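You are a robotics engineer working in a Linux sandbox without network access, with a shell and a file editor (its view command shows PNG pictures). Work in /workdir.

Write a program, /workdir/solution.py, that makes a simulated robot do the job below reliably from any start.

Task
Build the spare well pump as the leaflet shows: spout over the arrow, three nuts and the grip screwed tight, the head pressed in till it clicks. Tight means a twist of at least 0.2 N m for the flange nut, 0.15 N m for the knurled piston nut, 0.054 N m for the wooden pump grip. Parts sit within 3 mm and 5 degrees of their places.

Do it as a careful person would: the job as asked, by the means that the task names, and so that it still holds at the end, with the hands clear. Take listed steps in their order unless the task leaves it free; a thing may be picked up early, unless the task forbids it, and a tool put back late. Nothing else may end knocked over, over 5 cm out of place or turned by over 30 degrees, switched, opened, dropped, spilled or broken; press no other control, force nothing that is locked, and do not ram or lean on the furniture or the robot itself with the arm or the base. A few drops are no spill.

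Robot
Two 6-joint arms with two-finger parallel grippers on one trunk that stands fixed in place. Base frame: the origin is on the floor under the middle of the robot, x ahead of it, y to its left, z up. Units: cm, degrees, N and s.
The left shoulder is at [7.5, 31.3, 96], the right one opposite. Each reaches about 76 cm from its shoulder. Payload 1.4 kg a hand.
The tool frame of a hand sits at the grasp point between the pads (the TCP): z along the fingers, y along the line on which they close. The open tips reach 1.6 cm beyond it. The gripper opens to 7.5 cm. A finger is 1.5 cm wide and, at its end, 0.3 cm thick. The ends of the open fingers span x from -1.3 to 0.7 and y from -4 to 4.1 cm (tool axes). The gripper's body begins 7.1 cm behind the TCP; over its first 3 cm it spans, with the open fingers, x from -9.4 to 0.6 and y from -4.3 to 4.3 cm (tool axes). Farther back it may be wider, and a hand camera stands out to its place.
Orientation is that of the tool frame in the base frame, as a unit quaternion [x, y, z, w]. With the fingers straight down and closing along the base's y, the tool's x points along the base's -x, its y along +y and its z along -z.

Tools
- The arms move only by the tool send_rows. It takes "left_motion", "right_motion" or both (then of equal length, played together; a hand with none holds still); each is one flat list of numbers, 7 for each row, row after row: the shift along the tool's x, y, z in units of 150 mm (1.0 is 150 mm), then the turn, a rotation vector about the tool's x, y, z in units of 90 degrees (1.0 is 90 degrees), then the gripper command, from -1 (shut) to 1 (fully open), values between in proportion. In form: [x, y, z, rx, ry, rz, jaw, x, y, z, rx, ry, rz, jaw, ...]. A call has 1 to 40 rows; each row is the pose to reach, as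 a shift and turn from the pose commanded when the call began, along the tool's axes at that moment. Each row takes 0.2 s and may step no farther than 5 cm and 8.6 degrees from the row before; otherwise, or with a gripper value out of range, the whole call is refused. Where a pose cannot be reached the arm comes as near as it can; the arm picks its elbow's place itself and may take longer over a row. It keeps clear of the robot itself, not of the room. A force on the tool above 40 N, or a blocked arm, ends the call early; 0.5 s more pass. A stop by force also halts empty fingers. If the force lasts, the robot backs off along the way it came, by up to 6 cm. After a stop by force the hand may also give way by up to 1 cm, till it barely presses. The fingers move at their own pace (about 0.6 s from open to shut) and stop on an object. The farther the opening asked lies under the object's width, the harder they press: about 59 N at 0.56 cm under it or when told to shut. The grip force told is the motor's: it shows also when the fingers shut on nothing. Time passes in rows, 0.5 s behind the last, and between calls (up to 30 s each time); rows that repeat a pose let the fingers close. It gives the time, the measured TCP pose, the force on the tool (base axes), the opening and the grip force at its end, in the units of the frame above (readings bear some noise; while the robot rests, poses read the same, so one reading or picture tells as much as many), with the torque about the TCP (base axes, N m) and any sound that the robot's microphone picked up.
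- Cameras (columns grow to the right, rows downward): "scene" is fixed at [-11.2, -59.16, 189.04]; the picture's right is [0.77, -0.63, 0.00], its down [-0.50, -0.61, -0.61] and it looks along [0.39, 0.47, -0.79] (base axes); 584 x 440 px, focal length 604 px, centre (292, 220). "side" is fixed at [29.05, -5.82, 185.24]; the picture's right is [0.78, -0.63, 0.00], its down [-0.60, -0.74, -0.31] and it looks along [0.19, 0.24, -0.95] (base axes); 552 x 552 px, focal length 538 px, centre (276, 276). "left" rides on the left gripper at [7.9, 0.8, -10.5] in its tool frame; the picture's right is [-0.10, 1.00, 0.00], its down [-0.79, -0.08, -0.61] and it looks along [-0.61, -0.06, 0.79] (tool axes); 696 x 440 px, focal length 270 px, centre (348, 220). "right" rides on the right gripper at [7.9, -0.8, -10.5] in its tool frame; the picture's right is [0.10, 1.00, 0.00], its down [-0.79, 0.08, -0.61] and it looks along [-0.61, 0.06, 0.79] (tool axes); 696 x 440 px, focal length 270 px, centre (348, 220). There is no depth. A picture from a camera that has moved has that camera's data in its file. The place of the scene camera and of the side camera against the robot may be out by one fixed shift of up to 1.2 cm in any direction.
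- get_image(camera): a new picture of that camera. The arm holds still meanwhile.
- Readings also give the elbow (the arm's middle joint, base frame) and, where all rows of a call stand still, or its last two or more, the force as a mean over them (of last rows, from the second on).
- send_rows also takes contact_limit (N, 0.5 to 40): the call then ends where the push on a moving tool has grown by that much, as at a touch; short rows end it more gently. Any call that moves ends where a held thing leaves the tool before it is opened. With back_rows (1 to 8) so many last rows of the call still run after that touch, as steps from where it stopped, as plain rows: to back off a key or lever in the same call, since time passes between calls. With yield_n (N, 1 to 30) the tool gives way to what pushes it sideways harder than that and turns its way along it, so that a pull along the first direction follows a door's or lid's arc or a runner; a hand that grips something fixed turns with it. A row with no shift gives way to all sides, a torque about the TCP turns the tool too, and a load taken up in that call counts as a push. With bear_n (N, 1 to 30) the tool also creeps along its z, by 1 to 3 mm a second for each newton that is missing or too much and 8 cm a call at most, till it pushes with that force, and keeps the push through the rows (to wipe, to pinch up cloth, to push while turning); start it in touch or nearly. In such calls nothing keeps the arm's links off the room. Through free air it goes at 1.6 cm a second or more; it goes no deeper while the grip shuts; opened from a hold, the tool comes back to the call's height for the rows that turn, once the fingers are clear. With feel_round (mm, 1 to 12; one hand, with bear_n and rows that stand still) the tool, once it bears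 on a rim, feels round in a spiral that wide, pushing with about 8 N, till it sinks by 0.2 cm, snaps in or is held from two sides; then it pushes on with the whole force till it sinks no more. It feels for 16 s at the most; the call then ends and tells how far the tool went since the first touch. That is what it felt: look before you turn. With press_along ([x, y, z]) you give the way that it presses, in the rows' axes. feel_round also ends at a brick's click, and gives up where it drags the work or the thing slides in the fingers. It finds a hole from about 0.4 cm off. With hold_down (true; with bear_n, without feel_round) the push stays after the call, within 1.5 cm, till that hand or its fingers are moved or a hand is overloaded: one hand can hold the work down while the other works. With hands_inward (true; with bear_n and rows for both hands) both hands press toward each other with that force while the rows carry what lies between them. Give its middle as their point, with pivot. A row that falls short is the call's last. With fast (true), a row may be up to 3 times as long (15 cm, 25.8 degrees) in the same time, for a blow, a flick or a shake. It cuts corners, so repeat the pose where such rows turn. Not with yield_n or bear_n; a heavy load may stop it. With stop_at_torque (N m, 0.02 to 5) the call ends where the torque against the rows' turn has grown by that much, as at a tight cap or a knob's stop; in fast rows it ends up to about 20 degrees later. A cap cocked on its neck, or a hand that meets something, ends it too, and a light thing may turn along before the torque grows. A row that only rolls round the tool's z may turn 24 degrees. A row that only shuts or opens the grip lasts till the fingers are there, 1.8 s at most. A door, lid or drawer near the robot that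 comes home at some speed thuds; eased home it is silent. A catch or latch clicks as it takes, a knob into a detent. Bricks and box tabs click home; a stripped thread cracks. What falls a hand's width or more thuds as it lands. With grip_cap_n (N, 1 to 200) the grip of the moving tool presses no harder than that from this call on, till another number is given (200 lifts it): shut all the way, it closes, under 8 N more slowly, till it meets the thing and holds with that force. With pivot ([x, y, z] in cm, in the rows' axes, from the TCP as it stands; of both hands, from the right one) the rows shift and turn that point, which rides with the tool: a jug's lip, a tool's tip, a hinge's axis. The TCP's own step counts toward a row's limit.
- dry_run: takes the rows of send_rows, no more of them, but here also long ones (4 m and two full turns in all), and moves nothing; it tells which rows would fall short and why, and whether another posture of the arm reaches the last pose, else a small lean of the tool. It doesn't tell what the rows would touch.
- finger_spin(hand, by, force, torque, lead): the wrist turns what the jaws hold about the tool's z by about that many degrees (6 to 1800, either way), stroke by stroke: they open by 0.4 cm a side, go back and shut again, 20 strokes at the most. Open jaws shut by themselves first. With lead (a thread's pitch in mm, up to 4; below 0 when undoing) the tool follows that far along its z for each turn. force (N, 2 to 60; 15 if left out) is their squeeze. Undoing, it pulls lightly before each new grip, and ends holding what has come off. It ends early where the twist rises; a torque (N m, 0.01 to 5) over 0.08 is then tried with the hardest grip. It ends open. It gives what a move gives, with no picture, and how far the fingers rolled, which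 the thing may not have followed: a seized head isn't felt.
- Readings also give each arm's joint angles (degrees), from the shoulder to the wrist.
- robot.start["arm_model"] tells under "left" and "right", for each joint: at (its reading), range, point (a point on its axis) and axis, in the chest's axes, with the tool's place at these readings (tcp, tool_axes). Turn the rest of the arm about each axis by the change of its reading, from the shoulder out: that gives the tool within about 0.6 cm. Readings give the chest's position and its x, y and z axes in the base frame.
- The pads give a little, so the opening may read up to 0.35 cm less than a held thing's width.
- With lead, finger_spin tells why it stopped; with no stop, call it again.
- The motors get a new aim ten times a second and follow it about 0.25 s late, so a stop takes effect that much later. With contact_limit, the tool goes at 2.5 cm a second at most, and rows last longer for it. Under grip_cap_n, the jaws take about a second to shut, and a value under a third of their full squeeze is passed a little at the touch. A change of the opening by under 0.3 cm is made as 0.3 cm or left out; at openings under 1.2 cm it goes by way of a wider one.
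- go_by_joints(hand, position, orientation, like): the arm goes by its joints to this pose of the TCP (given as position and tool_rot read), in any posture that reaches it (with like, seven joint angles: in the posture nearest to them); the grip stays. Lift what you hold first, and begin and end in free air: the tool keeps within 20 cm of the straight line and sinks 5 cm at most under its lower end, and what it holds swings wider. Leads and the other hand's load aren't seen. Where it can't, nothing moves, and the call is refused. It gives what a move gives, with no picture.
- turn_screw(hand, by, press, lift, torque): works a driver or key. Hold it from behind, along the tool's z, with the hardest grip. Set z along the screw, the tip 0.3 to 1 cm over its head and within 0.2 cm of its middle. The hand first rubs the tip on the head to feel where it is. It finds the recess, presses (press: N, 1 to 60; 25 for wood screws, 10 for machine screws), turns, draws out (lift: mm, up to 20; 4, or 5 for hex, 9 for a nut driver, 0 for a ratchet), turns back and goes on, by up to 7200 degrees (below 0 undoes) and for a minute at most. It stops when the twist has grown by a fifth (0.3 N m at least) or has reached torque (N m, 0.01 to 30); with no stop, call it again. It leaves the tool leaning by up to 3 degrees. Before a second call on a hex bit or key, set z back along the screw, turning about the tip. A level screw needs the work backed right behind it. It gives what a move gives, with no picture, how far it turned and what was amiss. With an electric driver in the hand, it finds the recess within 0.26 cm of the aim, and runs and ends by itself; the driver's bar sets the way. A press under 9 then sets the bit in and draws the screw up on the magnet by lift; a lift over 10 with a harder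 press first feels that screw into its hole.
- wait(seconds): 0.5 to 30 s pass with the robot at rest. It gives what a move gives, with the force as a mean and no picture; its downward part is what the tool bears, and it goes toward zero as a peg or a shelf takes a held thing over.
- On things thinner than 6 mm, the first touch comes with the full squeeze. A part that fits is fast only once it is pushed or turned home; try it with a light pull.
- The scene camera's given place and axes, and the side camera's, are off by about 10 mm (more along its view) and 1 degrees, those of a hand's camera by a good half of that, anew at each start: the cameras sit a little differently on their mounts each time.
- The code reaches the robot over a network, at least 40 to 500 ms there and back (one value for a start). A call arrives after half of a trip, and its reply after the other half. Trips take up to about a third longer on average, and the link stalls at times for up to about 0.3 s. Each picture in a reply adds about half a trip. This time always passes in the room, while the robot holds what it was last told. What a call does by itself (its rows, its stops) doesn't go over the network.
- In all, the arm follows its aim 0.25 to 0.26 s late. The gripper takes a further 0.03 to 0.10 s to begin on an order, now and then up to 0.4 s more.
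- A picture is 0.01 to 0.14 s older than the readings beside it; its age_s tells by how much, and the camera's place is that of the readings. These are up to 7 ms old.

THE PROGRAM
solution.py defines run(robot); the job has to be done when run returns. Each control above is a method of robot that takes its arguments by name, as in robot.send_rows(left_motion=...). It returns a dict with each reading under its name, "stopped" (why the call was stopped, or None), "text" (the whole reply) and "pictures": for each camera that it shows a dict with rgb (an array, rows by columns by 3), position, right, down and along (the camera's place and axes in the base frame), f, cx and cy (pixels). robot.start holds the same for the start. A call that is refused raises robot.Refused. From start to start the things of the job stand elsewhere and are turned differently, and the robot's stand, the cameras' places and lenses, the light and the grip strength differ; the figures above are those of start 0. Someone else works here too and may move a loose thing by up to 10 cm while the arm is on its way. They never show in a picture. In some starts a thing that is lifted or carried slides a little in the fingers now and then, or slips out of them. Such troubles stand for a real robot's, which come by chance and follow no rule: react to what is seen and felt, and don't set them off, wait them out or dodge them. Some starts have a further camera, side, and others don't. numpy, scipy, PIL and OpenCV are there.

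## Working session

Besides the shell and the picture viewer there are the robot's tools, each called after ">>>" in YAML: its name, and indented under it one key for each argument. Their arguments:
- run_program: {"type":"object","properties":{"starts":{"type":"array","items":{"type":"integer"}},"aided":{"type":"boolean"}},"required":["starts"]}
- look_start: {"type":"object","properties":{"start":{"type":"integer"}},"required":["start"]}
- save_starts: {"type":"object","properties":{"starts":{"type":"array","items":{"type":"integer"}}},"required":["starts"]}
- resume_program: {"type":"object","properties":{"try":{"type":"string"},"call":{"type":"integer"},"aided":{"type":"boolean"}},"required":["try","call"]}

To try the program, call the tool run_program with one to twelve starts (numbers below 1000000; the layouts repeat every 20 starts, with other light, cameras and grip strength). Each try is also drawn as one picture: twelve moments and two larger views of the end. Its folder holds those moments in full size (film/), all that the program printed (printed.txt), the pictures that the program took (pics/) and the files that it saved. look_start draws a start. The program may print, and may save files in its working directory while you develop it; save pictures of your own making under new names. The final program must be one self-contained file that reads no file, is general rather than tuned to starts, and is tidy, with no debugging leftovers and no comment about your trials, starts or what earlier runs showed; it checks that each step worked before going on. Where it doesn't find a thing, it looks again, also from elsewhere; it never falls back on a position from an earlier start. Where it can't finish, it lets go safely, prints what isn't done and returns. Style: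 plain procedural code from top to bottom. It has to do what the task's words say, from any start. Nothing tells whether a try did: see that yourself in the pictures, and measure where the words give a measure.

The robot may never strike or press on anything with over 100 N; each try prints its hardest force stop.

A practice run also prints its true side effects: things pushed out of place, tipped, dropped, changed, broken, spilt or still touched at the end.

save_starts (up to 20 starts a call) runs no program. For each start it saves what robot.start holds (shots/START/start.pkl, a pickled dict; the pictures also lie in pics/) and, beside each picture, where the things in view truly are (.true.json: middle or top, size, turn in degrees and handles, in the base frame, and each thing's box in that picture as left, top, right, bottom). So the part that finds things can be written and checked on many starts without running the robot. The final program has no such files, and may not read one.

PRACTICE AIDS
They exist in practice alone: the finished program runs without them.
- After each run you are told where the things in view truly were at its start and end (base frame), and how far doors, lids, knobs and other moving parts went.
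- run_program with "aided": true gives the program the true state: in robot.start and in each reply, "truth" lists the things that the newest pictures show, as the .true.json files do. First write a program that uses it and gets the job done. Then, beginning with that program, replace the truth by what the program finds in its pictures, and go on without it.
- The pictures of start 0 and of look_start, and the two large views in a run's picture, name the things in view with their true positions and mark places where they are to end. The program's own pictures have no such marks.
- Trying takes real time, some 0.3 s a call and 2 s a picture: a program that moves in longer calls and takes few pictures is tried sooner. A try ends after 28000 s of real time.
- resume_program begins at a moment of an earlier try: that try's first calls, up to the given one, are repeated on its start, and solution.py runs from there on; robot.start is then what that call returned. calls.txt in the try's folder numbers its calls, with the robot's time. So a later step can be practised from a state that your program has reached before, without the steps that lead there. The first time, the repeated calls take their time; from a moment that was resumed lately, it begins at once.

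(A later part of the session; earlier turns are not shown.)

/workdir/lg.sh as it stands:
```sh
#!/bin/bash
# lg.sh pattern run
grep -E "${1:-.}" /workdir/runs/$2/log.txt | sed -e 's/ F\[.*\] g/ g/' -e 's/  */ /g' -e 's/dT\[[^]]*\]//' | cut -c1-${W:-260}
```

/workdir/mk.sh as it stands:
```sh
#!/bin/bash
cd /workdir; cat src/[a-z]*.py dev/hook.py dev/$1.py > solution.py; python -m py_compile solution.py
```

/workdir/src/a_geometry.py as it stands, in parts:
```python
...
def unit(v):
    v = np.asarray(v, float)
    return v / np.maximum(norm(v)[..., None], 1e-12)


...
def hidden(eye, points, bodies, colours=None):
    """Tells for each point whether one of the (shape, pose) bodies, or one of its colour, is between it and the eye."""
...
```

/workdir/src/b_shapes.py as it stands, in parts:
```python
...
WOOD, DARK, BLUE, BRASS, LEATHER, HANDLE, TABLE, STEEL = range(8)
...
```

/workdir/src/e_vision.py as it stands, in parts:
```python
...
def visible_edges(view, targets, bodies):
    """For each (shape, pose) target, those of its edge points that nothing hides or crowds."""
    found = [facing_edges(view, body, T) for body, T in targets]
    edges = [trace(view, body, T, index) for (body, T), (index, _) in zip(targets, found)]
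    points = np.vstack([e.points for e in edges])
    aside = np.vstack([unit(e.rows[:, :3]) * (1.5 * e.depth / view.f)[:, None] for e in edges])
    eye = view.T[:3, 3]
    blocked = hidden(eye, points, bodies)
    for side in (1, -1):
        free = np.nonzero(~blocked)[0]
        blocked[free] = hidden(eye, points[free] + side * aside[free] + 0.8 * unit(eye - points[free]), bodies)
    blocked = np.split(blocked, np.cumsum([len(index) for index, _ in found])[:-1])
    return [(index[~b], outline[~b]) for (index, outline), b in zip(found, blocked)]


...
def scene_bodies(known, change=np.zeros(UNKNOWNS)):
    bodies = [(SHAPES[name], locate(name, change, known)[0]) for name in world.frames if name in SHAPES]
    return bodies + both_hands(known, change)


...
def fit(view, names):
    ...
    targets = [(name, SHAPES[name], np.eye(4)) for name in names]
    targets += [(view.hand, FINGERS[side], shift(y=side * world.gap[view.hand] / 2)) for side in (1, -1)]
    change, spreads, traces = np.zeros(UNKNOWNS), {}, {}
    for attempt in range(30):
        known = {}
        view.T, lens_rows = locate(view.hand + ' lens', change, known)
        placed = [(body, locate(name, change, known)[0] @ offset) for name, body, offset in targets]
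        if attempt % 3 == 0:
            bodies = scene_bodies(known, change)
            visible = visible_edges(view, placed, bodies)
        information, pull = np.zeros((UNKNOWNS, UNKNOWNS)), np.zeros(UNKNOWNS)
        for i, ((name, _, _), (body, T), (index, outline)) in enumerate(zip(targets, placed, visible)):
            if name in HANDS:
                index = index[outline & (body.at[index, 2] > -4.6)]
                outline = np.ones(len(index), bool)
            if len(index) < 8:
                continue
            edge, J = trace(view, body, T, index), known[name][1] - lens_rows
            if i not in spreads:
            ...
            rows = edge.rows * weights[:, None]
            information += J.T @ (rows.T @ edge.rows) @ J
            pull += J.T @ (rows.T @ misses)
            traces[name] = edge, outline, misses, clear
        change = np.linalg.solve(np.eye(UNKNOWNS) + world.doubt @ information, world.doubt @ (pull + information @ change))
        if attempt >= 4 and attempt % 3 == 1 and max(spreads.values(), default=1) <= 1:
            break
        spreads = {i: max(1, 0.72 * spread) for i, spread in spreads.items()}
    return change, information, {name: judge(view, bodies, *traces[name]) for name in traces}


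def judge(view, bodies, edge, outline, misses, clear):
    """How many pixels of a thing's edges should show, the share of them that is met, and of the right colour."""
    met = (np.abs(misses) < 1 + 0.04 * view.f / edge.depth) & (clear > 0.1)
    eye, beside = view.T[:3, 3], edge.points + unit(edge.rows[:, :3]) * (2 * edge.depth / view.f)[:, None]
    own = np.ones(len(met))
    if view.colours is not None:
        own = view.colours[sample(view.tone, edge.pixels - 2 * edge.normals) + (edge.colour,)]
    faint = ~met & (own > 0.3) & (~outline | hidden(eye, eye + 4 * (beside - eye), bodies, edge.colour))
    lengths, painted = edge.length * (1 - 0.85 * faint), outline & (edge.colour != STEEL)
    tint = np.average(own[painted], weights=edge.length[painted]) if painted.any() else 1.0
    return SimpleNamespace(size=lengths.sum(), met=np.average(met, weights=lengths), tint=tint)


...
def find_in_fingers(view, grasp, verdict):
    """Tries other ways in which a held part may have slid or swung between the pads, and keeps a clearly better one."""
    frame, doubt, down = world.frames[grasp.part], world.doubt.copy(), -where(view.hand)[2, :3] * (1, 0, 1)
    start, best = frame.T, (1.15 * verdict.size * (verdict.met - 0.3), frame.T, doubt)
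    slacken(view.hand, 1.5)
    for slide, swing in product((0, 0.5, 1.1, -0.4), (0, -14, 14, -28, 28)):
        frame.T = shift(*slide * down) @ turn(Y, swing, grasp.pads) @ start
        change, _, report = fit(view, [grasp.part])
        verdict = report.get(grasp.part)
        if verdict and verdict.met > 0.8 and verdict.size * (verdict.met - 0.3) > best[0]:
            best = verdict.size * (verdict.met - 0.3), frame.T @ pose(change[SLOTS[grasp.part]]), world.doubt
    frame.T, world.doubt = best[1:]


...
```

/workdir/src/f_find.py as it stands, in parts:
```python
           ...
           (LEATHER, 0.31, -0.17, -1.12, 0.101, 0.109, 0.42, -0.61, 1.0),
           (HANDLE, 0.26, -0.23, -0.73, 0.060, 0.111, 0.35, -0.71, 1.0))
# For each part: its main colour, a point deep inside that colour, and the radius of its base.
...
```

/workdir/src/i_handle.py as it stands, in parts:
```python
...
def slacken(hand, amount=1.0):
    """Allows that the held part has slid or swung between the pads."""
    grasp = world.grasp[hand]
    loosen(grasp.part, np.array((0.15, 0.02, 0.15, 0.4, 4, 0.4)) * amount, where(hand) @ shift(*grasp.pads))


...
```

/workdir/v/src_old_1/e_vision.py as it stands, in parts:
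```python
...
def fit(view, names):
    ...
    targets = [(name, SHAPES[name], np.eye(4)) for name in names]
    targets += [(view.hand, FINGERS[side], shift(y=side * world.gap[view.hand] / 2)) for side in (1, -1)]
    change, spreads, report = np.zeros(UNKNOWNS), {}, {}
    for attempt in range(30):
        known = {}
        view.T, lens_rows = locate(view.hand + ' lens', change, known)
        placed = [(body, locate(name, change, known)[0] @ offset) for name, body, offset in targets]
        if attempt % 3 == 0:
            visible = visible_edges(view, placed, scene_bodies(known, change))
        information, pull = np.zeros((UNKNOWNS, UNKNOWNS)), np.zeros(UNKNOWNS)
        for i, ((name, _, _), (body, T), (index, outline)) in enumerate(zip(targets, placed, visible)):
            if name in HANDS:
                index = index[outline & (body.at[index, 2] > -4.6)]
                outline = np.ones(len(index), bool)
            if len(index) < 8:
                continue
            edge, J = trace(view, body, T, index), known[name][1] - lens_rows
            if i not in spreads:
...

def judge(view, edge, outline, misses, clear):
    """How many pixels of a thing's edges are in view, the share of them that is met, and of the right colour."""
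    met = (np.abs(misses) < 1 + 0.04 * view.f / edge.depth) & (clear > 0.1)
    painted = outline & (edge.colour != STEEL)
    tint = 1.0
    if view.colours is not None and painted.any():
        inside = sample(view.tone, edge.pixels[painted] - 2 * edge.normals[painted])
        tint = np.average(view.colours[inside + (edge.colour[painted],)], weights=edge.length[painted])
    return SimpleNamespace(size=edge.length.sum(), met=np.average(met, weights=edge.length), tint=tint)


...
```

```bash
cd /workdir && python - <<'E'
import re
p='src/f_find.py'; s=open(p).read()
s=s.replace("""           (HANDLE, 0.26, -0.23, -0.73, 0.060, 0.111, 0.35, -0.71, 1.0))""","""           (HANDLE, 0.26, -0.23, -0.73, 0.060, 0.111, 0.35, -0.71, 1.0),
           (STEEL, -0.09, 0.18, 0.10, 0.040, 0.050, 0.20, -0.40, 1.0))""")
open(p,'w').write(s)
E
cd dev; python t_it.py 048_start13 49 nut1; python t_shot.py 047_start13 48 50; python t_it.py 048_start13 49 nut1
```

```text
board:340/1.00/0.96 foot:991/0.89/0.85 knurl:148/1.00/0.97 nut1:169/1.00/0.90 piston:583/0.97/0.66 nut2:427/0.97/0.75 right:120/0.95/0.83 8
48 0.1s board:320/1.00/0.97 foot:859/0.79/0.83 knurl:144/1.00/0.99 piston:585/0.99/0.64 nut1:150/1.00/0.86 nut2:441/0.99/0.74 right:120/0.94/0.84
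    right nut1 tilt 0.7 [-0.1   0.02 -0.18]
50 1.7s board:379/0.97/1.00 foot:530/0.99/0.93 grip:402/0.81/0.35 barrel:26/0.68/0.67 gasket:11/0.91/0.83 nut1:233/0.91/0.68 nut2:403/0.99/0.74 poppet:52/0.97/0.82 right:120/1.00/0.71
    right nut1 tilt 8.0 [-0.07  0.02 -0.19]
board:340/1.00/0.96 foot:991/0.89/0.85 knurl:148/1.00/0.97 nut1:169/1.00/0.90 piston:583/0.97/0.66 nut2:427/0.97/0.75 right:120/0.95/0.83 8
```

View /workdir/v/a.png

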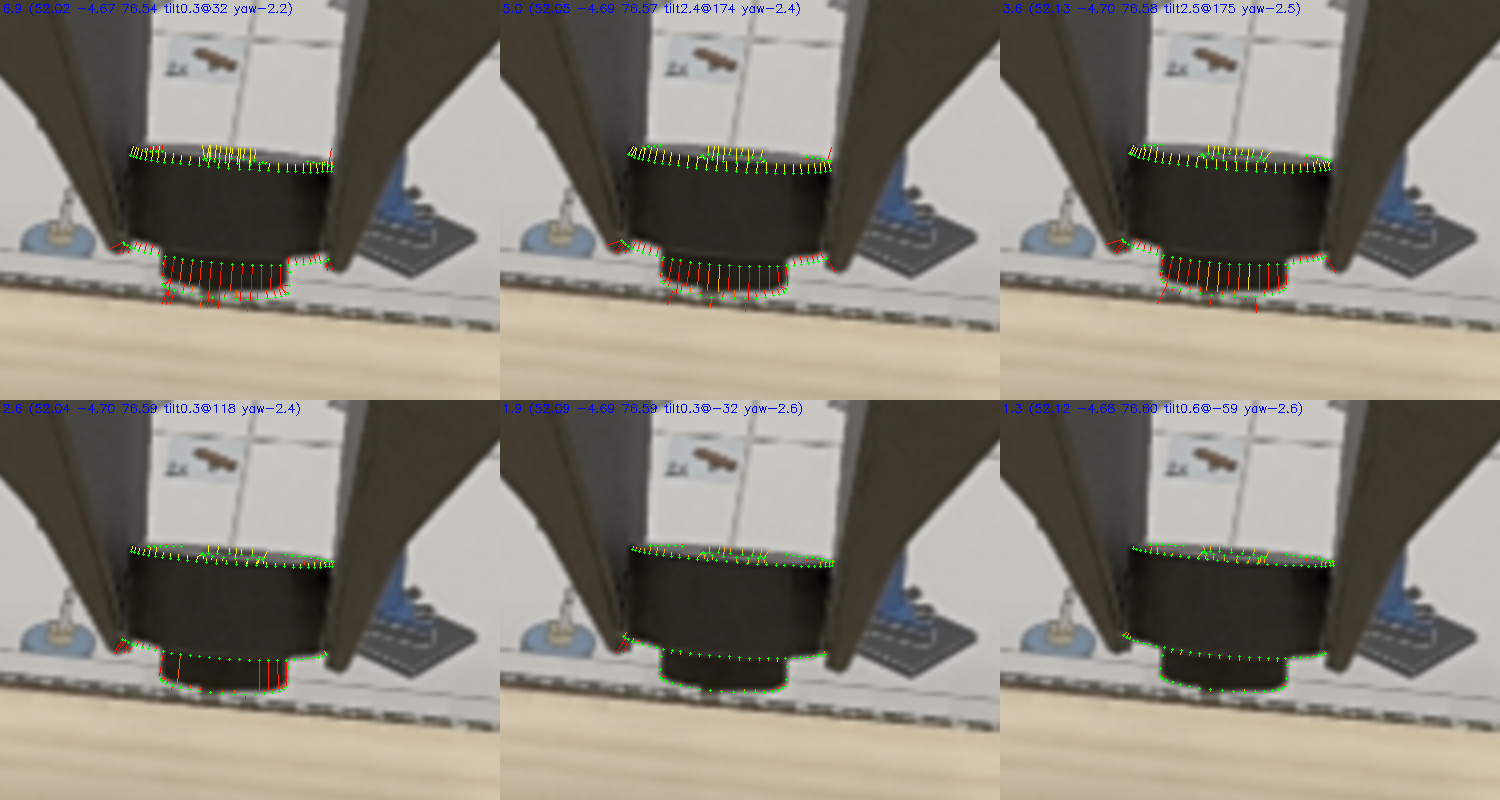

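```bash
cd /workdir && python - <<'E'
p='src/e_vision.py'; s=open(p).read()
s=s.replace('''    """For each (shape, pose) target, those of its edge points that nothing hides or crowds."""''','''    """For each (shape, pose) target, its edge points that nothing hides or crowds, and which of them stand out."""''')
s=s.replace('''    blocked = np.split(blocked, np.cumsum([len(index) for index, _ in found])[:-1])
    return [(index[~b], outline[~b]) for (index, outline), b in zip(found, blocked)]
''','''    beyond = eye + 4 * (points + 1.4 * aside - eye)
    merged = hidden(eye, beyond, bodies, np.concatenate([e.colour for e in edges]))
    cuts = np.cumsum([len(index) for index, _ in found])[:-1]
    return [(index[~b], (outline & ~m)[~b])
            for (index, outline), b, m in zip(found, np.split(blocked, cuts), np.split(merged, cuts))]
''')
s=s.replace('''            bodies = scene_bodies(known, change)
            visible = visible_edges(view, placed, bodies)
''','''            visible = visible_edges(view, placed, scene_bodies(known, change))
''')
s=s.replace("judge(view, bodies, *traces[name])","judge(view, *traces[name])").replace("def judge(view, bodies, edge,","def judge(view, edge,")
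s=s.replace('''    eye, beside = view.T[:3, 3], edge.points + unit(edge.rows[:, :3]) * (2 * edge.depth / view.f)[:, None]
''','')
s=s.replace('''    faint = ~met & (own > 0.3) & (~outline | hidden(eye, eye + 4 * (beside - eye), bodies, edge.colour))
''','''    faint = ~met & ~outline & (own > 0.3)
''')
s=s.replace("slacken(view.hand, 1.5)","slacken(view.hand, 2)")
open(p,'w').write(s)
p='src/i_handle.py'; s=open(p).read()
s=s.replace("(0.15, 0.02, 0.15, 0.4, 4, 0.4)","(0.15, 0.02, 0.15, 0.4, 2.5, 0.4)")
open(p,'w').write(s)
E
cd dev; python t_it.py 048_start13 49 nut1; python t_shot.py 048_start1 34 36 40 44 49 2>&1 | cut -c1-220; cd ..; ./mk.sh x6
```

```text
board:340/1.00/0.96 foot:991/0.89/0.76 knurl:148/1.00/0.97 nut1:231/0.99/0.92 piston:583/0.98/0.66 nut2:429/0.97/0.70 right:120/0.95/0.83 8
34 0.2s board:397/0.95/0.97 gasket:336/0.99/0.87 foot:1159/0.91/0.96 barrel:324/1.00/0.99 nut1:113/1.00/0.98 poppet:411/0.93/0.95 seal:109/0.79/0.69 right:296/1.00/0.85
    left gasket tilt 0.4 [ 0.2   0.01 -0.08]
Traceback (most recent call last):
  File "/workdir/dev/t_shot.py", line 16, in <module>
    v=reshot(sys.argv[1],n); t0=time.time(); r=digest(v); print(n,f'{time.time()-t0:.1f}s',rep(r))
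  File "/workdir/dev/t_shot.py", line 4, in reshot
    hand,st,pic=shot(f'{d}/s{int(n):04d}.pkl'); vars(world).update(st)
                ~~~~^^^^^^^^^^^^^^^^^^^^^^^^^^
  File "<string>", line 28, in shot
FileNotFoundError: [Errno 2] No such file or directory: '/workdir/runs/048_start1/s0036.pkl'
```

>>> run_program:
  starts: [1,9,15,13]

```text
start 1: the program ran to its end; ended at 225 s after 146 calls; force stops 0; side effects: none; picture: runs/049_start1/film.png
truly, at the start (base frame, cm): pump foot middle [53.6, 2.0, 76.4], turned -90.0 degrees; rubber gasket middle [37.0, 31.0, 74.1], turned -90.0 degrees; brass poppet middle [46.6, 19.7, 74.8], turned -60.0 degrees; pump barrel middle [50.4, 31.0, 79.4], turned -90.0 degrees; pump piston middle [43.6, -35.5, 81.4], turned 82.0 degrees; leather seal middle [61.3, -24.3, 73.9], turned -168.0 degrees; flange nut middle [43.6, 12.4, 74.0], turned -70.0 degrees; flange nut middle [36.2, 2.9, 74.0], turned 74.0 degrees; knurled piston nut middle [41.3, -11.0, 74.5], turned 5.0 degrees; pump head middle [51.0, -32.0, 74.6], turned -90.0 degrees; wooden pump grip middle [38.0, -30.0, 75.1], turned -90.0 degrees; pump board middle [47.0, 2.0, 73.2], turned -90.0 degrees
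truly, at the end (base frame, cm): pump foot middle [53.6, 2.0, 76.4], turned -90.0 degrees; rubber gasket middle [53.1, 2.0, 76.9], turned 90.0 degrees; brass poppet middle [46.6, 19.7, 74.8], turned -60.0 degrees; pump barrel middle [50.4, 31.0, 79.4], turned -90.0 degrees; pump piston middle [43.6, -35.5, 81.4], turned 82.0 degrees; leather seal middle [61.3, -24.3, 73.9], turned -168.0 degrees; flange nut middle [43.6, 12.4, 74.0], turned -70.0 degrees; flange nut middle [36.2, 2.9, 74.0], turned 74.0 degrees; knurled piston nut middle [41.3, -11.0, 74.5], turned 5.0 degrees; pump head middle [51.0, -32.0, 74.6], turned -90.0 degrees; wooden pump grip middle [38.0, -30.0, 75.1], turned -90.0 degrees
While trying to lay the gasket on: the gasket does not sit right.
While trying to lay the gasket on: the gasket is out of reach.
While trying to lay the gasket on: the gasket is out of reach.
While trying to lay the gasket on: the gasket is out of reach.
While trying to lay the gasket on: the gasket is out of reach.
While trying to lay the gasket on: the gasket is out of reach.
Not done: lay the gasket on; put the poppet in; set the barrel on; put the first flange nut on; put the second flange nut on; tighten the flange nuts; put the piston in; put the seal on; put the knurled nut on; tighten the knurled nut; press the head in; screw the grip on.
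t 225 calls 146 real 276

start 9: the program ran to its end; ended at 935 s after 614 calls; force stops 0; side effects: none; picture: runs/049_start9/film.png
truly, at the start (base frame, cm): pump foot middle [52.2, 2.3, 76.4], turned -91.0 degrees; rubber gasket middle [35.9, 31.4, 74.1], turned -91.0 degrees; brass poppet middle [33.1, 13.6, 74.8], turned 76.0 degrees; pump barrel middle [49.3, 31.3, 79.4], turned -91.0 degrees; pump piston middle [47.1, -51.4, 73.2], turned -166.0 degrees; leather seal middle [36.2, -37.5, 73.9], turned 178.0 degrees; flange nut middle [37.4, 7.9, 74.0], turned 10.0 degrees; flange nut middle [39.8, -7.1, 74.0], turned -121.0 degrees; knurled piston nut middle [27.6, -15.8, 73.3], turned 134.0 degrees; pump head middle [49.2, -31.7, 74.6], turned -91.0 degrees; wooden pump grip middle [36.3, -29.6, 75.1], turned -91.0 degrees; pump board middle [45.6, 2.3, 73.2], turned -91.0 degrees
truly, at the end (base frame, cm): pump foot middle [52.2, 2.3, 76.4], turned -91.0 degrees; rubber gasket middle [51.7, 2.3, 76.9], turned 89.0 degrees; brass poppet middle [51.6, 2.3, 76.8], turned -1.0 degrees; pump barrel middle [49.0, 2.4, 83.3], turned -91.0 degrees; pump piston middle [51.5, 2.3, 87.5], turned -107.0 degrees; leather seal middle [51.6, 2.3, 81.4], turned -176.0 degrees; flange nut middle [51.7, 8.9, 78.7], turned -121.0 degrees; flange nut middle [51.5, -4.3, 78.7], turned -120.0 degrees; knurled piston nut middle [27.6, -15.8, 73.3], turned 134.0 degrees; pump head middle [49.3, -31.7, 74.6], turned -91.0 degrees; wooden pump grip middle [36.3, -29.5, 75.1], turned -91.0 degrees
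While trying to put the piston in: the piston is not where it should be.
While trying to put the piston in: the piston is not where it should be.
While trying to put the piston in: the piston is not where it should be.
While trying to put the piston in: the piston is not where it should be.
While trying to put the piston in: the piston is not where it should be.
While trying to put the knurled nut on: the left hand finds no free way.
While trying to put the knurled nut on: the left hand finds no free way.
While trying to put the knurled nut on: the left hand finds no free way.
While trying to put the knurled nut on: the left hand finds no free way.
While trying to put the knurled nut on: the left hand finds no free way.
While trying to put the knurled nut on: the left hand finds no free way.
Not done: put the knurled nut on; tighten the knurled nut; press the head in; screw the grip on.
t 934 calls 614 real 1153

start 15: the program ran to its end; ended at 1027 s after 707 calls; force stops 0; side effects: none; picture: runs/049_start15/film.png
truly, at the start (base frame, cm): pump foot middle [68.6, 17.0, 76.4], turned -90.0 degrees; rubber gasket middle [52.0, 46.0, 74.1], turned -90.0 degrees; brass poppet middle [54.6, 27.5, 74.8], turned 8.0 degrees; pump barrel middle [65.4, 46.0, 79.4], turned -90.0 degrees; pump piston middle [47.8, -21.9, 81.4], turned -37.0 degrees; leather seal middle [68.5, -25.8, 73.6], turned -172.0 degrees; flange nut middle [52.7, 14.7, 74.0], turned 115.0 degrees; flange nut middle [56.5, 9.6, 74.0], turned -150.0 degrees; knurled piston nut middle [43.0, 31.0, 73.2], turned 93.0 degrees; pump head middle [66.0, -17.0, 74.6], turned -90.0 degrees; wooden pump grip middle [53.0, -15.0, 75.1], turned -90.0 degrees
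truly, at the end (base frame, cm): pump foot middle [52.4, 4.2, 76.4], turned -96.0 degrees; rubber gasket middle [51.8, 4.2, 76.9], turned 83.0 degrees; brass poppet middle [51.8, 4.2, 76.8], turned -52.0 degrees; pump barrel middle [49.3, 4.6, 83.3], turned -96.0 degrees; pump piston middle [48.5, -22.3, 81.4], turned -36.0 degrees; leather seal middle [69.0, -26.5, 73.5], turned -174.0 degrees; flange nut middle [52.5, 10.9, 78.7], turned -13.0 degrees; flange nut middle [51.1, -2.3, 78.7], turned 76.0 degrees; knurled piston nut middle [43.0, 31.0, 73.2], turned 93.0 degrees; pump head middle [66.7, -17.4, 74.6], turned -90.0 degrees; wooden pump grip middle [53.7, -15.4, 75.1], turned -90.0 degrees
While trying to set the barrel on: the barrel is not where it should be.
While trying to tighten the flange nuts: the nut2 is not between the fingers.
While trying to tighten the flange nuts: the foot is not to be seen.
While trying to put the second flange nut on: the nut2 is out of reach.
While trying to put the second flange nut on: the nut2 is out of reach.
While trying to put the second flange nut on: the nut2 is out of reach.
While trying to put the second flange nut on: the nut2 is out of reach.
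While trying to put the second flange nut on: the nut2 is out of reach.
While trying to put the second flange nut on: the nut2 is out of reach.
Not done: put the second flange nut on; tighten the flange nuts; put the piston in; put the seal on; put the knurled nut on; tighten the knurled nut; press the head in; screw the grip on.
t 1027 calls 707 real 1382

start 13: the program ran to its end; ended at 329 s after 221 calls; force stops 0; side effects: none; picture: runs/049_start13/film.png
truly, at the start (base frame, cm): pump foot middle [56.7, 13.8, 76.4], turned -5.0 degrees; rubber gasket middle [41.8, 32.5, 74.1], turned -91.0 degrees; brass poppet middle [33.3, 7.0, 73.6], turned 146.0 degrees; pump barrel middle [55.1, 32.4, 79.4], turned -91.0 degrees; pump piston middle [62.7, -20.1, 81.4], turned -2.0 degrees; leather seal middle [35.7, -29.6, 73.9], turned 178.0 degrees; flange nut middle [42.9, -5.4, 74.0], turned 159.0 degrees; flange nut middle [52.7, -4.3, 74.0], turned -22.0 degrees; knurled piston nut middle [64.2, -31.1, 74.5], turned -77.0 degrees; pump head middle [55.2, -30.6, 74.6], turned -91.0 degrees; wooden pump grip middle [42.2, -28.5, 75.1], turned -91.0 degrees; pump board middle [51.5, 3.4, 73.2], turned -91.0 degrees
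truly, at the end (base frame, cm): pump foot middle [52.2, 3.4, 76.4], turned -90.0 degrees; rubber gasket middle [51.6, 3.3, 76.9], turned 90.0 degrees; brass poppet middle [33.3, 7.0, 73.6], turned 146.0 degrees; pump barrel middle [55.1, 32.3, 79.4], turned -91.0 degrees; pump piston middle [62.7, -20.1, 81.4], turned -2.0 degrees; leather seal middle [35.7, -29.6, 73.9], turned 178.0 degrees; flange nut middle [51.6, -17.0, 74.0], turned 113.0 degrees; flange nut middle [39.0, -17.1, 74.0], turned -66.0 degrees; knurled piston nut middle [64.2, -31.1, 74.5], turned -77.0 degrees; pump head middle [55.2, -30.7, 74.6], turned -91.0 degrees; wooden pump grip middle [42.2, -28.5, 75.1], turned -91.0 degrees; pump board middle [51.5, 3.4, 73.2], turned -91.0 degrees
While trying to bring the foot within reach: the nut2 has slipped out of the left hand.
While trying to bring the foot within reach: the nut1 is not where it should be.
While trying to put the poppet in: the right hand finds no free way.
While trying to put the poppet in: the right hand finds no free way.
While trying to put the poppet in: the right hand finds no free way.
While trying to put the poppet in: the right hand finds no free way.
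While trying to put the poppet in: the right hand finds no free way.
While trying to put the poppet in: the right hand finds no free way.
While clearing the hands: the right hand finds no free way.
Not done: put the poppet in; set the barrel on; put the first flange nut on; put the second flange nut on; tighten the flange nuts; put the piston in; put the seal on; put the knurled nut on; tighten the knurled nut; press the head in; screw the grip on.
t 329 calls 221 real 378
```

```bash
cd /workdir && W=250 ./lg.sh "." 049_start1 | sed -n '/lay the gasket on/,/free_hands/p' | head -70
```

```text
>>>> lay the gasket on
>> reach left gasket (38.16 30.71 75.21 h89.9 p34.9 r-0.1)
#21 t43 l n13 (38.29 28.38 78.56 h89.9 p35.1 r0.0) lag[ 0.15 -0.03 0.09] [ 0.2 0.1 -0. ] g7.5/0.1 
#22 look l  boar:507/99 gask:838/97 barr:913/98 popp:189/100 left:264/100 |
>> expect gasket 838/0.97/0.98
#23 t44 l n2 (38.40 29.69 76.64 h90.1 p34.6 r-0.5) lag[ 0.21 -0.16 0.19] [-0.4 -0.4 0.2] g7.5/0.1 
#24 look l  boar:509/99 gask:862/98 barr:622/98 left:264/100 |
#25 t45 l n1 (38.34 30.60 75.40 h90.1 p34.8 r-0.3) lag[ 0.15 -0.1 0.18] [-0.1 -0.2 0.2] g7.5/0.0 
#26 t46 l n1 (38.28 30.62 75.27 h90.1 p34.8 r-0.3) lag[ 0.15 -0.13 0.11] [-0.1 -0.3 0.3] g7.5/0.1 
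#27 t47 l n1 (38.15 30.68 75.17 h90.2 p34.8 r-0.1) lag[ 0.06 -0.1 0.03] [-0.1 -0.3 0.4] g7.5/0.0 
#28 t48 l n3 (38.21 30.74 75.21 h90.0 p35.0 r-0.1) lag[ 0.12 -0.05 0.07] [ 0. -0.2 0.2] g5.24/5.0 stopped in row 1 (left hand): the held thing left the tool; the commanded pose is now the measured one 
#29 t49 l n2 (38.12 30.77 78.56 h90.0 p35.0 r0.1) lag[-0.1 0.03 -0.14] [-0. 0.2 -0.1] g5.23/4.3 
#30 look l  boar:376/100 gask:831/96 barr:964/93 left:238/98 | gasket d[-0. -0.15 0.1 ] off[-16.16 28.88 -2.15] tilt0.6
>> expect gasket 831/0.96/0.93
#31 t52 l n6 (39.95 18.68 88.11 h44.5 p34.9 r-0.0) lag[ 0. -0.25 -0.12] [-0.1 -0. -0.1] g5.23/5.2 
#32 t56 l n14 (48.28 10.95 88.60 h-66.1 p35.5 r0.2) lag[-0.08 0.01 0.03] [ 0. -0. 0.3] g5.23/4.3 
#33 t57 l n3 (53.84 2.81 82.41 h-90.1 p35.0 r-0.4) lag[-0.44 0.11 -0.26] [0.5 0.8 0.1] g5.23/4.4 
>> watch right
#34 t60 r n12 (41.41 2.20 87.54 h0.1 p64.7 r-0.4) lag[ 0.1 -0.08 0.25] [-0.4 0.2 0.1] g7.5/0.0 
#35 look r  boar:396/95 foot:1118/91 gask:354/99 barr:310/100 popp:426/88 seal:118/80 righ:296/100 | gasket d[-0.03 0.06 -0.27] off[-0.36 0.1 1.48] tilt0.5
#36 look l  boar:510/100 foot:944/65 gask:840/97 pist:183/82 nut2:316/95 knur:138/96 left:239/100 | gasket d[ 0.04 0.05 -0.04] off[-0.31 0.17 1.43] tilt1.3
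>> expect gasket 354/0.99/0.90 840/0.97/0.99
>> enter left gasket
#37 t62 l n1 (54.02 2.72 81.11 h-90.3 p35.2 r0.9) lag[-0.22 -0.07 -0.02] [-0.2 -0. 0. ] g5.23/4.5 
#38 t63 l n1 (54.16 2.82 81.26 h-90.1 p35.1 r0.9) lag[-0.17 -0.02 0.14] [-0.2 -0.1 0.2] g5.23/3.9 
#39 t64 l n1 (54.22 2.84 81.17 h-90.1 p35.1 r0.9) lag[-0.13 0. 0.11] [-0.3 -0.2 0.3] g5.23/4.1 
#40 look r  boar:397/95 foot:1124/94 gask:559/91 barr:324/100 popp:426/91 seal:122/75 righ:296/100 | gasket d[ 0.03 -0.02 0.04] off[0.03 0. 0.45] tilt0.2
#41 look l  boar:476/100 foot:1021/73 gask:834/93 pist:174/81 nut2:338/99 knur:140/96 left:239/97 | gasket d[0.01 0. 0. ] off[0.04 0. 0.45] tilt0.2
#42 t65 l n1 (54.33 2.88 81.10 h-90.1 p35.2 r0.8) lag[-0.02 0.03 0.04] [-0.3 0. 0.2] g5.23/3.9 
#43 t66 l n1 (54.22 2.79 81.05 h-90.1 p35.2 r0.8) lag[-0.08 -0.03 -0.01] [-0.4 0.1 0.3] g5.23/4.2 
#44 look r  boar:397/95 foot:1110/93 gask:576/92 barr:324/97 popp:430/89 seal:112/84 righ:296/100 | gasket d[ 0.01 -0.01 0. ] off[ 0.01 -0.04 0.29] tilt0.2
#45 look l  boar:465/100 foot:1062/76 gask:830/93 pist:174/77 nut2:337/99 knur:141/96 left:239/97 | gasket d[ 0.04 0.02 -0.01] off[ 0.03 -0.01 0.29] tilt0.2
#46 t70 l n8 (54.20 2.86 80.17 h-90.4 p34.9 r0.8) lag[-0.12 0.04 0.16] [-0.1 0. 0. ] g5.89/35.5 
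#47 look r  boar:397/95 foot:1154/93 gask:507/89 barr:324/100 popp:430/92 seal:123/76 righ:296/100 | gasket d[ 0.01 -0.07 0.05] off[-0.03 -0.03 -0.55] tilt1.3
#48 look l  boar:483/98 head:86/98 foot:1140/73 gask:504/59 pist:160/82 nut2:338/100 knur:141/95 left:247/95 | gasket d[ 0.04 0. -0.01] off[ 0.01 -0.03 -0.55] tilt1.3
#49 t74 l n6 (54.26 2.75 78.45 h-90.2 p35.4 r-0.6) lag[-0.1 -0.14 0.64] [-0.2 0.1 0.3] g5.89/35.1 
#50 t75 l n2 (54.01 2.69 78.45 h-90.5 p35.7 r-1.2) lag[-0.35 -0.19 0.65] [-0.5 0.8 -0.1] g7.46/0.1 {'grip_cap_n': 200} 
#51 t77 l n3 (54.23 5.13 81.64 h-90.3 p35.7 r-0.7) lag[ 0.11 0.13 -0.08] [ 0.1 -0.5 0.2] g7.49/0.0 
#52 look r  boar:397/95 foot:898/93 gask:540/69 barr:324/100 popp:426/91 seal:123/76 righ:296/98 |
#53 look l  boar:483/100 head:97/96 foot:1141/78 pist:178/74 nut2:268/97 knur:82/96 left:264/95 gask:763/73/t9! |
>> expect gasket 540/0.69/0.79 763/0.73/0.09
!!!! Trouble('the gasket does not sit right') ['lay_in']
>> free_hands 
>>>> lay the gasket on
!!!! Trouble('the gasket is out of reach') ['lay_in', 'bring_in']
>> free_hands 
>>>> lay the gasket on
!!!! Trouble('the gasket is out of reach') ['lay_in', 'bring_in']
>> free_hands 
>>>> lay the gasket on
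!!!! Trouble('the gasket is out of reach') ['lay_in', 'bring_in']
>> free_hands 
>>>> lay the gasket on
!!!! Trouble('the gasket is out of reach') ['lay_in', 'bring_in']
>> free_hands 
>>>> lay the gasket on
!!!! Trouble('the gasket is out of reach') ['lay_in', 'bring_in']
>> free_hands 
```

```bash
cd /workdir && python dev/mont.py 049_start1 44 45 47 48 52 53 -c 350 200 1050 700 -s 0.7 -n 3
```

```text
(no output)
```

View /workdir/v/a.png

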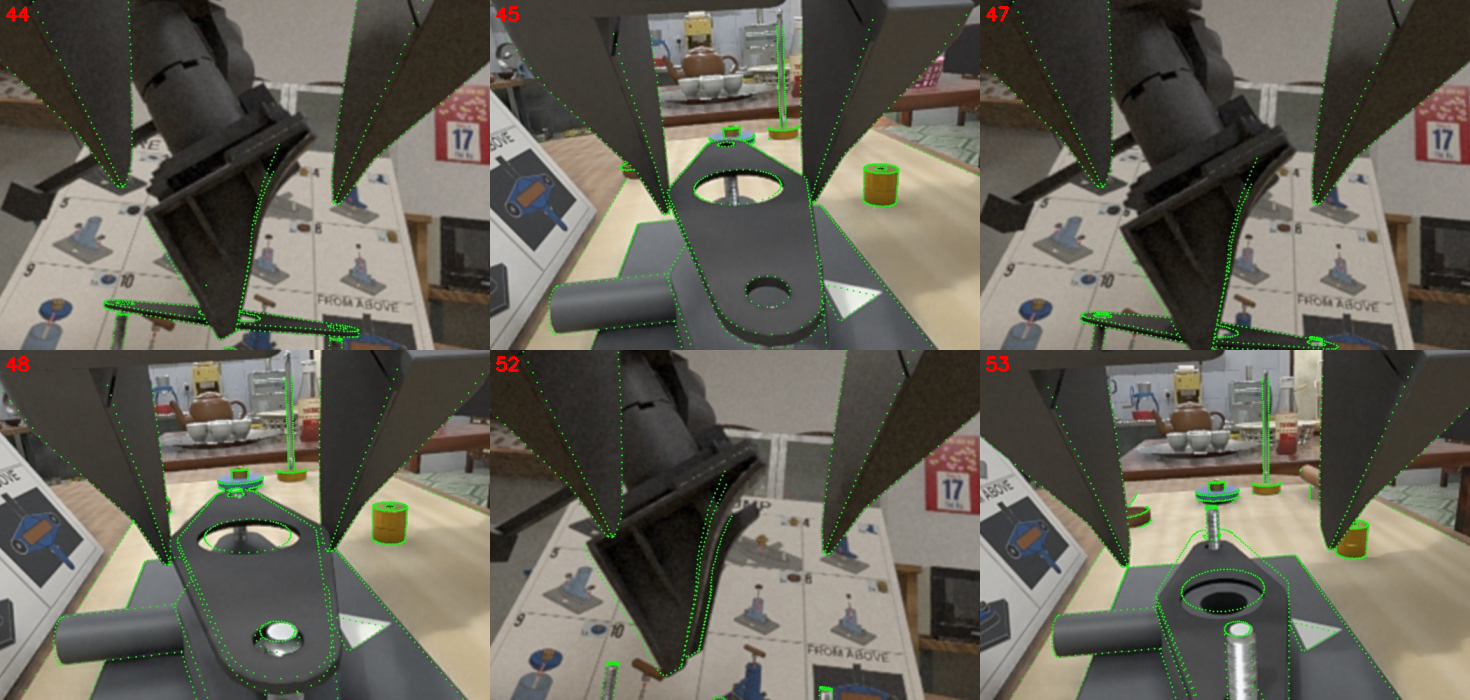

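```bash
cd /workdir && W=200 ./lg.sh "^(>>>>|!!!!|==|    [a-z]+[0-9]? depth)" 049_start9 | head -50; W=230 ./lg.sh "." 049_start9 | sed -n '/put the piston in/,/free_hands/p' | head -32
```

```text
== survey1 call 20 t 30 real 46
>>>> bring the foot within reach
== s0 call 20 t 30 real 46
>>>> lay the gasket on
 gasket depth 2.84 (-0.05 -0.01 3.56 tilt0.3@151 yaw-179.7)
== s1 call 63 t 90 real 137
>>>> put the poppet in
 poppet depth 1.54 (-0.07 0.01 1.96 tilt1.7@-12 yaw91.8)
== s2 call 104 t 134 real 195
>>>> set the barrel on
 barrel depth 2.52 (-0.06 -0.03 3.88 tilt0.5@5 yaw0.0)
== s3 call 141 t 176 real 252
>>>> put the first flange nut on
 nut1 depth 0.99 (0.01 -6.61 5.41 tilt0.4@-54 yaw103.7)
== s4 call 171 t 210 real 296
>>>> put the second flange nut on
 nut2 depth 0.98 (0.02 6.61 5.42 tilt0.6@-154 yaw-124.9)
== s5 call 199 t 237 real 331
>>>> tighten the flange nuts
 barrel depth 2.55 (-0.05 -0.01 3.85 tilt0.2@13 yaw-0.1)
== s6 call 294 t 452 real 669
>>>> put the piston in
!!!! Trouble('the piston is not where it should be') ['insert_piston', 'bring_in', 'fetch', 'move_aside', 'stand_piston', 'reach', 'expect']
== survey2 call 321 t 493 real 712
>>>> put the piston in
!!!! Trouble('the piston is not where it should be') ['insert_piston', 'bring_in', 'fetch', 'move_aside', 'stand_piston', 'expect']
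== survey3 call 361 t 558 real 782
>>>> put the piston in
!!!! Trouble('the piston is not where it should be') ['insert_piston', 'bring_in', 'fetch', 'move_aside', 'stand_piston', 'expect']
== survey4 call 399 t 620 real 850
>>>> put the piston in
 piston depth 10.21 (0.03 0.01 6.09 tilt0.5@41 yaw-135.8)
== s7 call 453 t 688 real 930
>>>> put the seal on
 seal depth 15.05 (0.05 -0.03 7.53 tilt0.4@69 yaw-174.2)
== s8 call 487 t 729 real 982
>>>> put the knurled nut on
!!!! Trouble('the left hand finds no free way') ['thread_on', 'bring_in', 'fetch', 'pick', 'reach', 'travel']
== survey5 call 512 t 769 real 1016
>>>> put the knurled nut on
!!!! Trouble('the left hand finds no free way') ['thread_on', 'bring_in', 'fetch', 'pick', 'reach', 'travel']
== survey6 call 536 t 806 real 1048
>>>> put the knurled nut on
!!!! Trouble('the left hand finds no free way') ['thread_on', 'bring_in', 'fetch', 'pick', 'reach', 'travel']
== survey7 call 560 t 845 real 1080
>>>> put the knurled nut on
!!!! Trouble('the left hand finds no free way') ['thread_on', 'bring_in', 'fetch', 'pick', 'reach', 'travel']
== survey8 call 584 t 881 real 1111
>>>> put the knurled nut on
!!!! Trouble('the left hand finds no free way') ['thread_on', 'bring_in', 'fetch', 'pick', 'reach', 'travel']
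>>>> put the piston in
>> reach right shank (47.10 -52.59 74.33 h-96.7 p10.0 r0.0)
#295 t457 r n21 (45.94 -51.11 79.47 h-89.9 p13.2 r1.9) lag[0.1 0.03 0.12] [-0.1 -0.1 0.3] g2.61/0.1 
#296 t458 r n1 (47.19 -51.89 78.32 h-96.6 p10.1 r0.1) lag[-0. 0.01 0.05] [-0.1 -0.1 0.2] g2.61/0.0 
#297 look r  righ:212/83 pist:551/40/t61! |
>> expect piston 551/0.40/0.61
!!!! Trouble('the piston is not where it should be') ['insert_piston', 'bring_in', 'fetch', 'move_aside', 'stand_piston', 'reach', 'expect']
>> free_hands 
>>>> put the piston in
>> reach right shank (47.76 -52.68 74.19 h-94.2 p10.0 r0.0)
#322 t501 r n13 (47.82 -51.90 78.19 h-93.8 p10.0 r0.1) lag[0.01 0.08 0.06] [-0. -0.1 0.4] g2.61/0.1 
#323 look r  pist:544/51 righ:212/88 |
>> expect piston 544/0.51/0.82
#324 t502 r n2 (47.82 -52.45 75.77 h-93.6 p9.9 r0.1) lag[-0.05 -0.04 0.13] [-0.2 0. -0.1] g2.61/0.1 
#325 look r  pist:606/64 righ:212/92 |
#326 t504 r n1 (47.82 -52.72 74.24 h-93.5 p9.9 r0.0) lag[-0.05 -0.04 0.11] [-0.2 -0.1 -0. ] g2.61/0.0 
#327 t506 r n3 (47.90 -52.74 74.13 h-93.5 p9.6 r0.1) lag[ 0.02 -0.06 -0. ] [ 0. -0.2 -0. ] g0.74/42.3 {'grip_cap_n': 12} 
#328 t510 r n20 (48.97 -40.68 86.65 h-91.6 p9.9 r0.5) lag[-0.08 -0.14 -0.28] [-0.3 0.2 0.1] g0.74/42.0 
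#329 t512 r n3 (48.97 -40.68 86.65 h-91.6 p9.9 r0.5) lag[-0.08 -0.14 -0.28] [-0.3 0.2 0.1] g0.74/42.0 {'grip_cap_n': 200} 
#330 look r  boar:519/87 seal:215/78 righ:109/15/t94! pist:482/45/t0! | piston d[0.19 0.13 0.14] off[ -3.25 -43.58 -13.69] tilt0.4
>> expect piston 482/0.45/0.00
!!!! Trouble('the piston is not where it should be') ['insert_piston', 'bring_in', 'fetch', 'move_aside', 'stand_piston', 'expect']
>> free_hands 
>>>> put the piston in
>> reach right shank (49.04 -19.94 75.58 h-13.6 p10.0 r-0.0)
#362 t568 r n9 (48.23 -19.81 79.54 h-13.3 p10.2 r0.3) lag[-0.12 -0.04 0.02] [ 0.2 -0.2 0.2] g2.57/0.1 
#363 look r  boar:547/100 head:500/98 barr:291/98 foot:965/96 nut2:290/97 pist:541/59 righ:212/91 |
>> expect piston 541/0.59/0.80
#364 t570 r n2 (48.76 -19.89 77.15 h-13.6 p10.3 r0.1) lag[-0.02 -0.02 0.08] [ 0.1 -0.2 -0.1] g2.57/0.0 
#365 look r  boar:542/98 head:572/97 barr:186/99 foot:856/94 nut2:261/88 righ:212/94 pist:604/46/t85! |
#366 t571 r n1 (49.00 -19.90 75.57 h-13.9 p9.9 r0.1) lag[-0.03 0.03 -0.02] [-0. 0.1 -0.3] g2.57/0.2 
#367 t574 r n3 (49.06 -19.96 75.48 h-13.7 p9.9 r0.2) lag[ 0.03 -0.03 -0.11] [ 0.1 0.1 -0.2] g0.74/30.1 {'grip_cap_n': 12} 
```

```bash
cd /workdir && python dev/mont.py 049_start9 297 323 325 330 363 365 -c 300 100 1100 800 -s 0.6 -n 3; W=230 ./lg.sh "." 049_start9 | sed -n '/^#367/,/== s7/p' | grep -vE "^(#[0-9]+ t[0-9]+ [lr] n[0-9]+ .* g[0-9.]+/0\.[0-9] $)" | head -50
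```

```text
#367 t574 r n3 (49.06 -19.96 75.48 h-13.7 p9.9 r0.2) lag[ 0.03 -0.03 -0.11] [ 0.1 0.1 -0.2] g0.74/30.1 {'grip_cap_n': 12} 
#368 t578 r n20 (37.32 -17.17 87.90 h-13.5 p10.2 r0.4) lag[ 0.06 -0.06 -0.18] [ 0.1 -0.2 0.1] g0.74/29.9 
#369 t580 r n3 (37.33 -17.17 87.90 h-13.5 p10.2 r0.4) lag[ 0.07 -0.06 -0.18] [ 0.1 -0.2 0.1] g0.74/30.1 {'grip_cap_n': 200} 
#370 look r  boar:683/98 head:274/99 barr:1083/87 foot:1131/96 grip:320/90 nut1:92/92 nut2:119/94 seal:171/88 righ:109/51 pist:485/51/t0! | piston d[ 0.02 -0.07 -0.03] off[-15.03 -20.22 -12.6 ] tilt0.1
>> expect piston 485/0.51/0.00
!!!! Trouble('the piston is not where it should be') ['insert_piston', 'bring_in', 'fetch', 'move_aside', 'stand_piston', 'expect']
>> free_hands 
>> set_down right piston
#371 t585 r n4 (48.96 -20.25 86.07 h-0.2 p11.1 r0.1) lag[ 0.13 -0.21 -0.09] [-0.4 -0.9 -0.2] g0.74/30.4 
#372 look r  boar:567/99 head:512/98 barr:739/96 foot:1237/92 nut2:191/89 righ:109/21/t96! pist:493/49/t0! | piston d[0.03 0.01 0.02] off[ -3.2 -23.27 -14.38] tilt1.0
#373 t588 r n1 (49.00 -20.25 84.63 h-0.3 p10.9 r0.1) lag[ 0.17 -0.18 -0.03] [-0.3 -0.7 -0.3] g0.74/31.6 
#374 t589 r n1 (48.92 -20.20 84.58 h-0.0 p10.4 r0.3) lag[ 0.16 -0.19 -0.08] [-0.2 -0.6 -0.1] g0.74/31.1 
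#375 t590 r n3 (48.92 -20.15 84.06 h0.1 p10.4 r0.2) lag[ 0.17 -0.14 0.05] [-0.2 -0.6 -0. ] g0.74/30.8 
#376 t591 r n2 (48.87 -20.15 84.07 h-0.0 p10.3 r0.3) lag[ 0.12 -0.14 0.06] [-0.2 -0.5 -0.1] g2.57/0.0 {'grip_cap_n': 200} 
>> lay piston (48.84 -20.07 73.18 tilt0.0@0 yaw13.6)
#378 look r  boar:539/99 head:462/98 barr:766/93 foot:1272/89 nut1:116/89 nut2:169/92 righ:212/100 pist:548/22/t0! |
>> expect piston 548/0.22/0.00
>> free_hands 
#379 t594 r n2 (48.08 -20.31 87.88 h0.1 p10.5 r0.2) lag[-0.04 -0.11 -0.11] [-0. -0.2 0.1] g3.98/0.0 {'grip_cap_n': 200} 
>> park left
>> park right
#384 t602 l n4 (43.78 30.02 98.13 h-34.7 p25.2 r-0.3) lag[-0.23 0.02 0.13] [-0.4 0.1 0.4] g0.0/39.1 
#388 t606 l n4 (38.01 7.98 102.08 h-14.7 p24.9 r-0.1) lag[ 0. -0.01 0.08] [-0. 0.2 0.3] g0.0/38.4 
>> park left
#390 t609 l n8 (26.84 38.04 101.07 h-9.5 p20.0 r0.1) lag[-0.16 0.03 0.06] [0.1 0. 0.5] g0.0/39.3 
#393 t613 r n4 (43.82 -30.07 97.97 h35.0 p25.0 r-0.0) lag[-0.19 -0.07 -0.03] [ 0. -0. -0.] g0.0/37.8 
#397 t618 r n4 (37.80 -8.07 102.02 h15.1 p24.9 r0.1) lag[-0.21 -0.08 0.01] [0.1 0.1 0.1] g0.0/34.2 
>> park right
#399 t620 r n8 (26.94 -37.95 100.92 h9.8 p20.1 r-0.3) lag[-0.06 0.05 -0.09] [-0.3 -0.1 -0.2] g0.0/34.9 
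>> search []
>> search ['piston']
>> lay piston (41.73 -20.14 75.27 tilt96.0@0 yaw180.0)
 foot (52.37 2.94 73.20 tilt0.3@4 yaw-179.7) None 
 gasket (52.46 2.93 76.75 tilt0.9@-11 yaw0.6) foot 
 barrel (52.43 2.95 77.05 tilt0.0@-103 yaw-179.8) foot 
 poppet (52.45 2.93 75.17 tilt1.1@173 yaw-88.0) foot 
 nut1 (52.35 9.54 77.80 tilt0.1@32 yaw-76.0) foot 
 nut2 (52.41 -3.67 77.79 tilt1.0@72 yaw55.4) foot 
 piston (41.60 -20.31 75.30 tilt93.7@2 yaw-179.9) None 
 seal (37.50 -36.99 73.28 tilt7.9@-29 yaw3.5) None 
 knurl (28.60 -15.55 72.11 tilt0.1@50 yaw-2.2) None 
 head (50.50 -31.10 73.18 tilt0.4@-3 yaw-0.7) None 
 grip (37.49 -29.23 73.19 tilt0.6@-64 yaw0.6) None 
== survey4 call 399 t 620 real 850
>>>> put the piston in
>> reach right shank (51.56 -20.00 75.61 h1.8 p10.0 r0.0)
#401 look r  boar:577/100 head:710/99 barr:471/100 foot:1126/98 nut2:255/93 pist:544/56 righ:212/100 |
>> expect piston 544/0.56/0.88
#403 look r  boar:524/96 head:796/98 barr:337/100 foot:1002/98 nut2:310/98 righ:212/100 pist:609/49/t81! |
#406 t636 r n3 (51.52 -20.00 75.58 h1.8 p10.0 r0.0) lag[-0.09 0.02 -0. ] [0. 0.2 0. ] g0.78/9.5 {'grip_cap_n': 12} 
```

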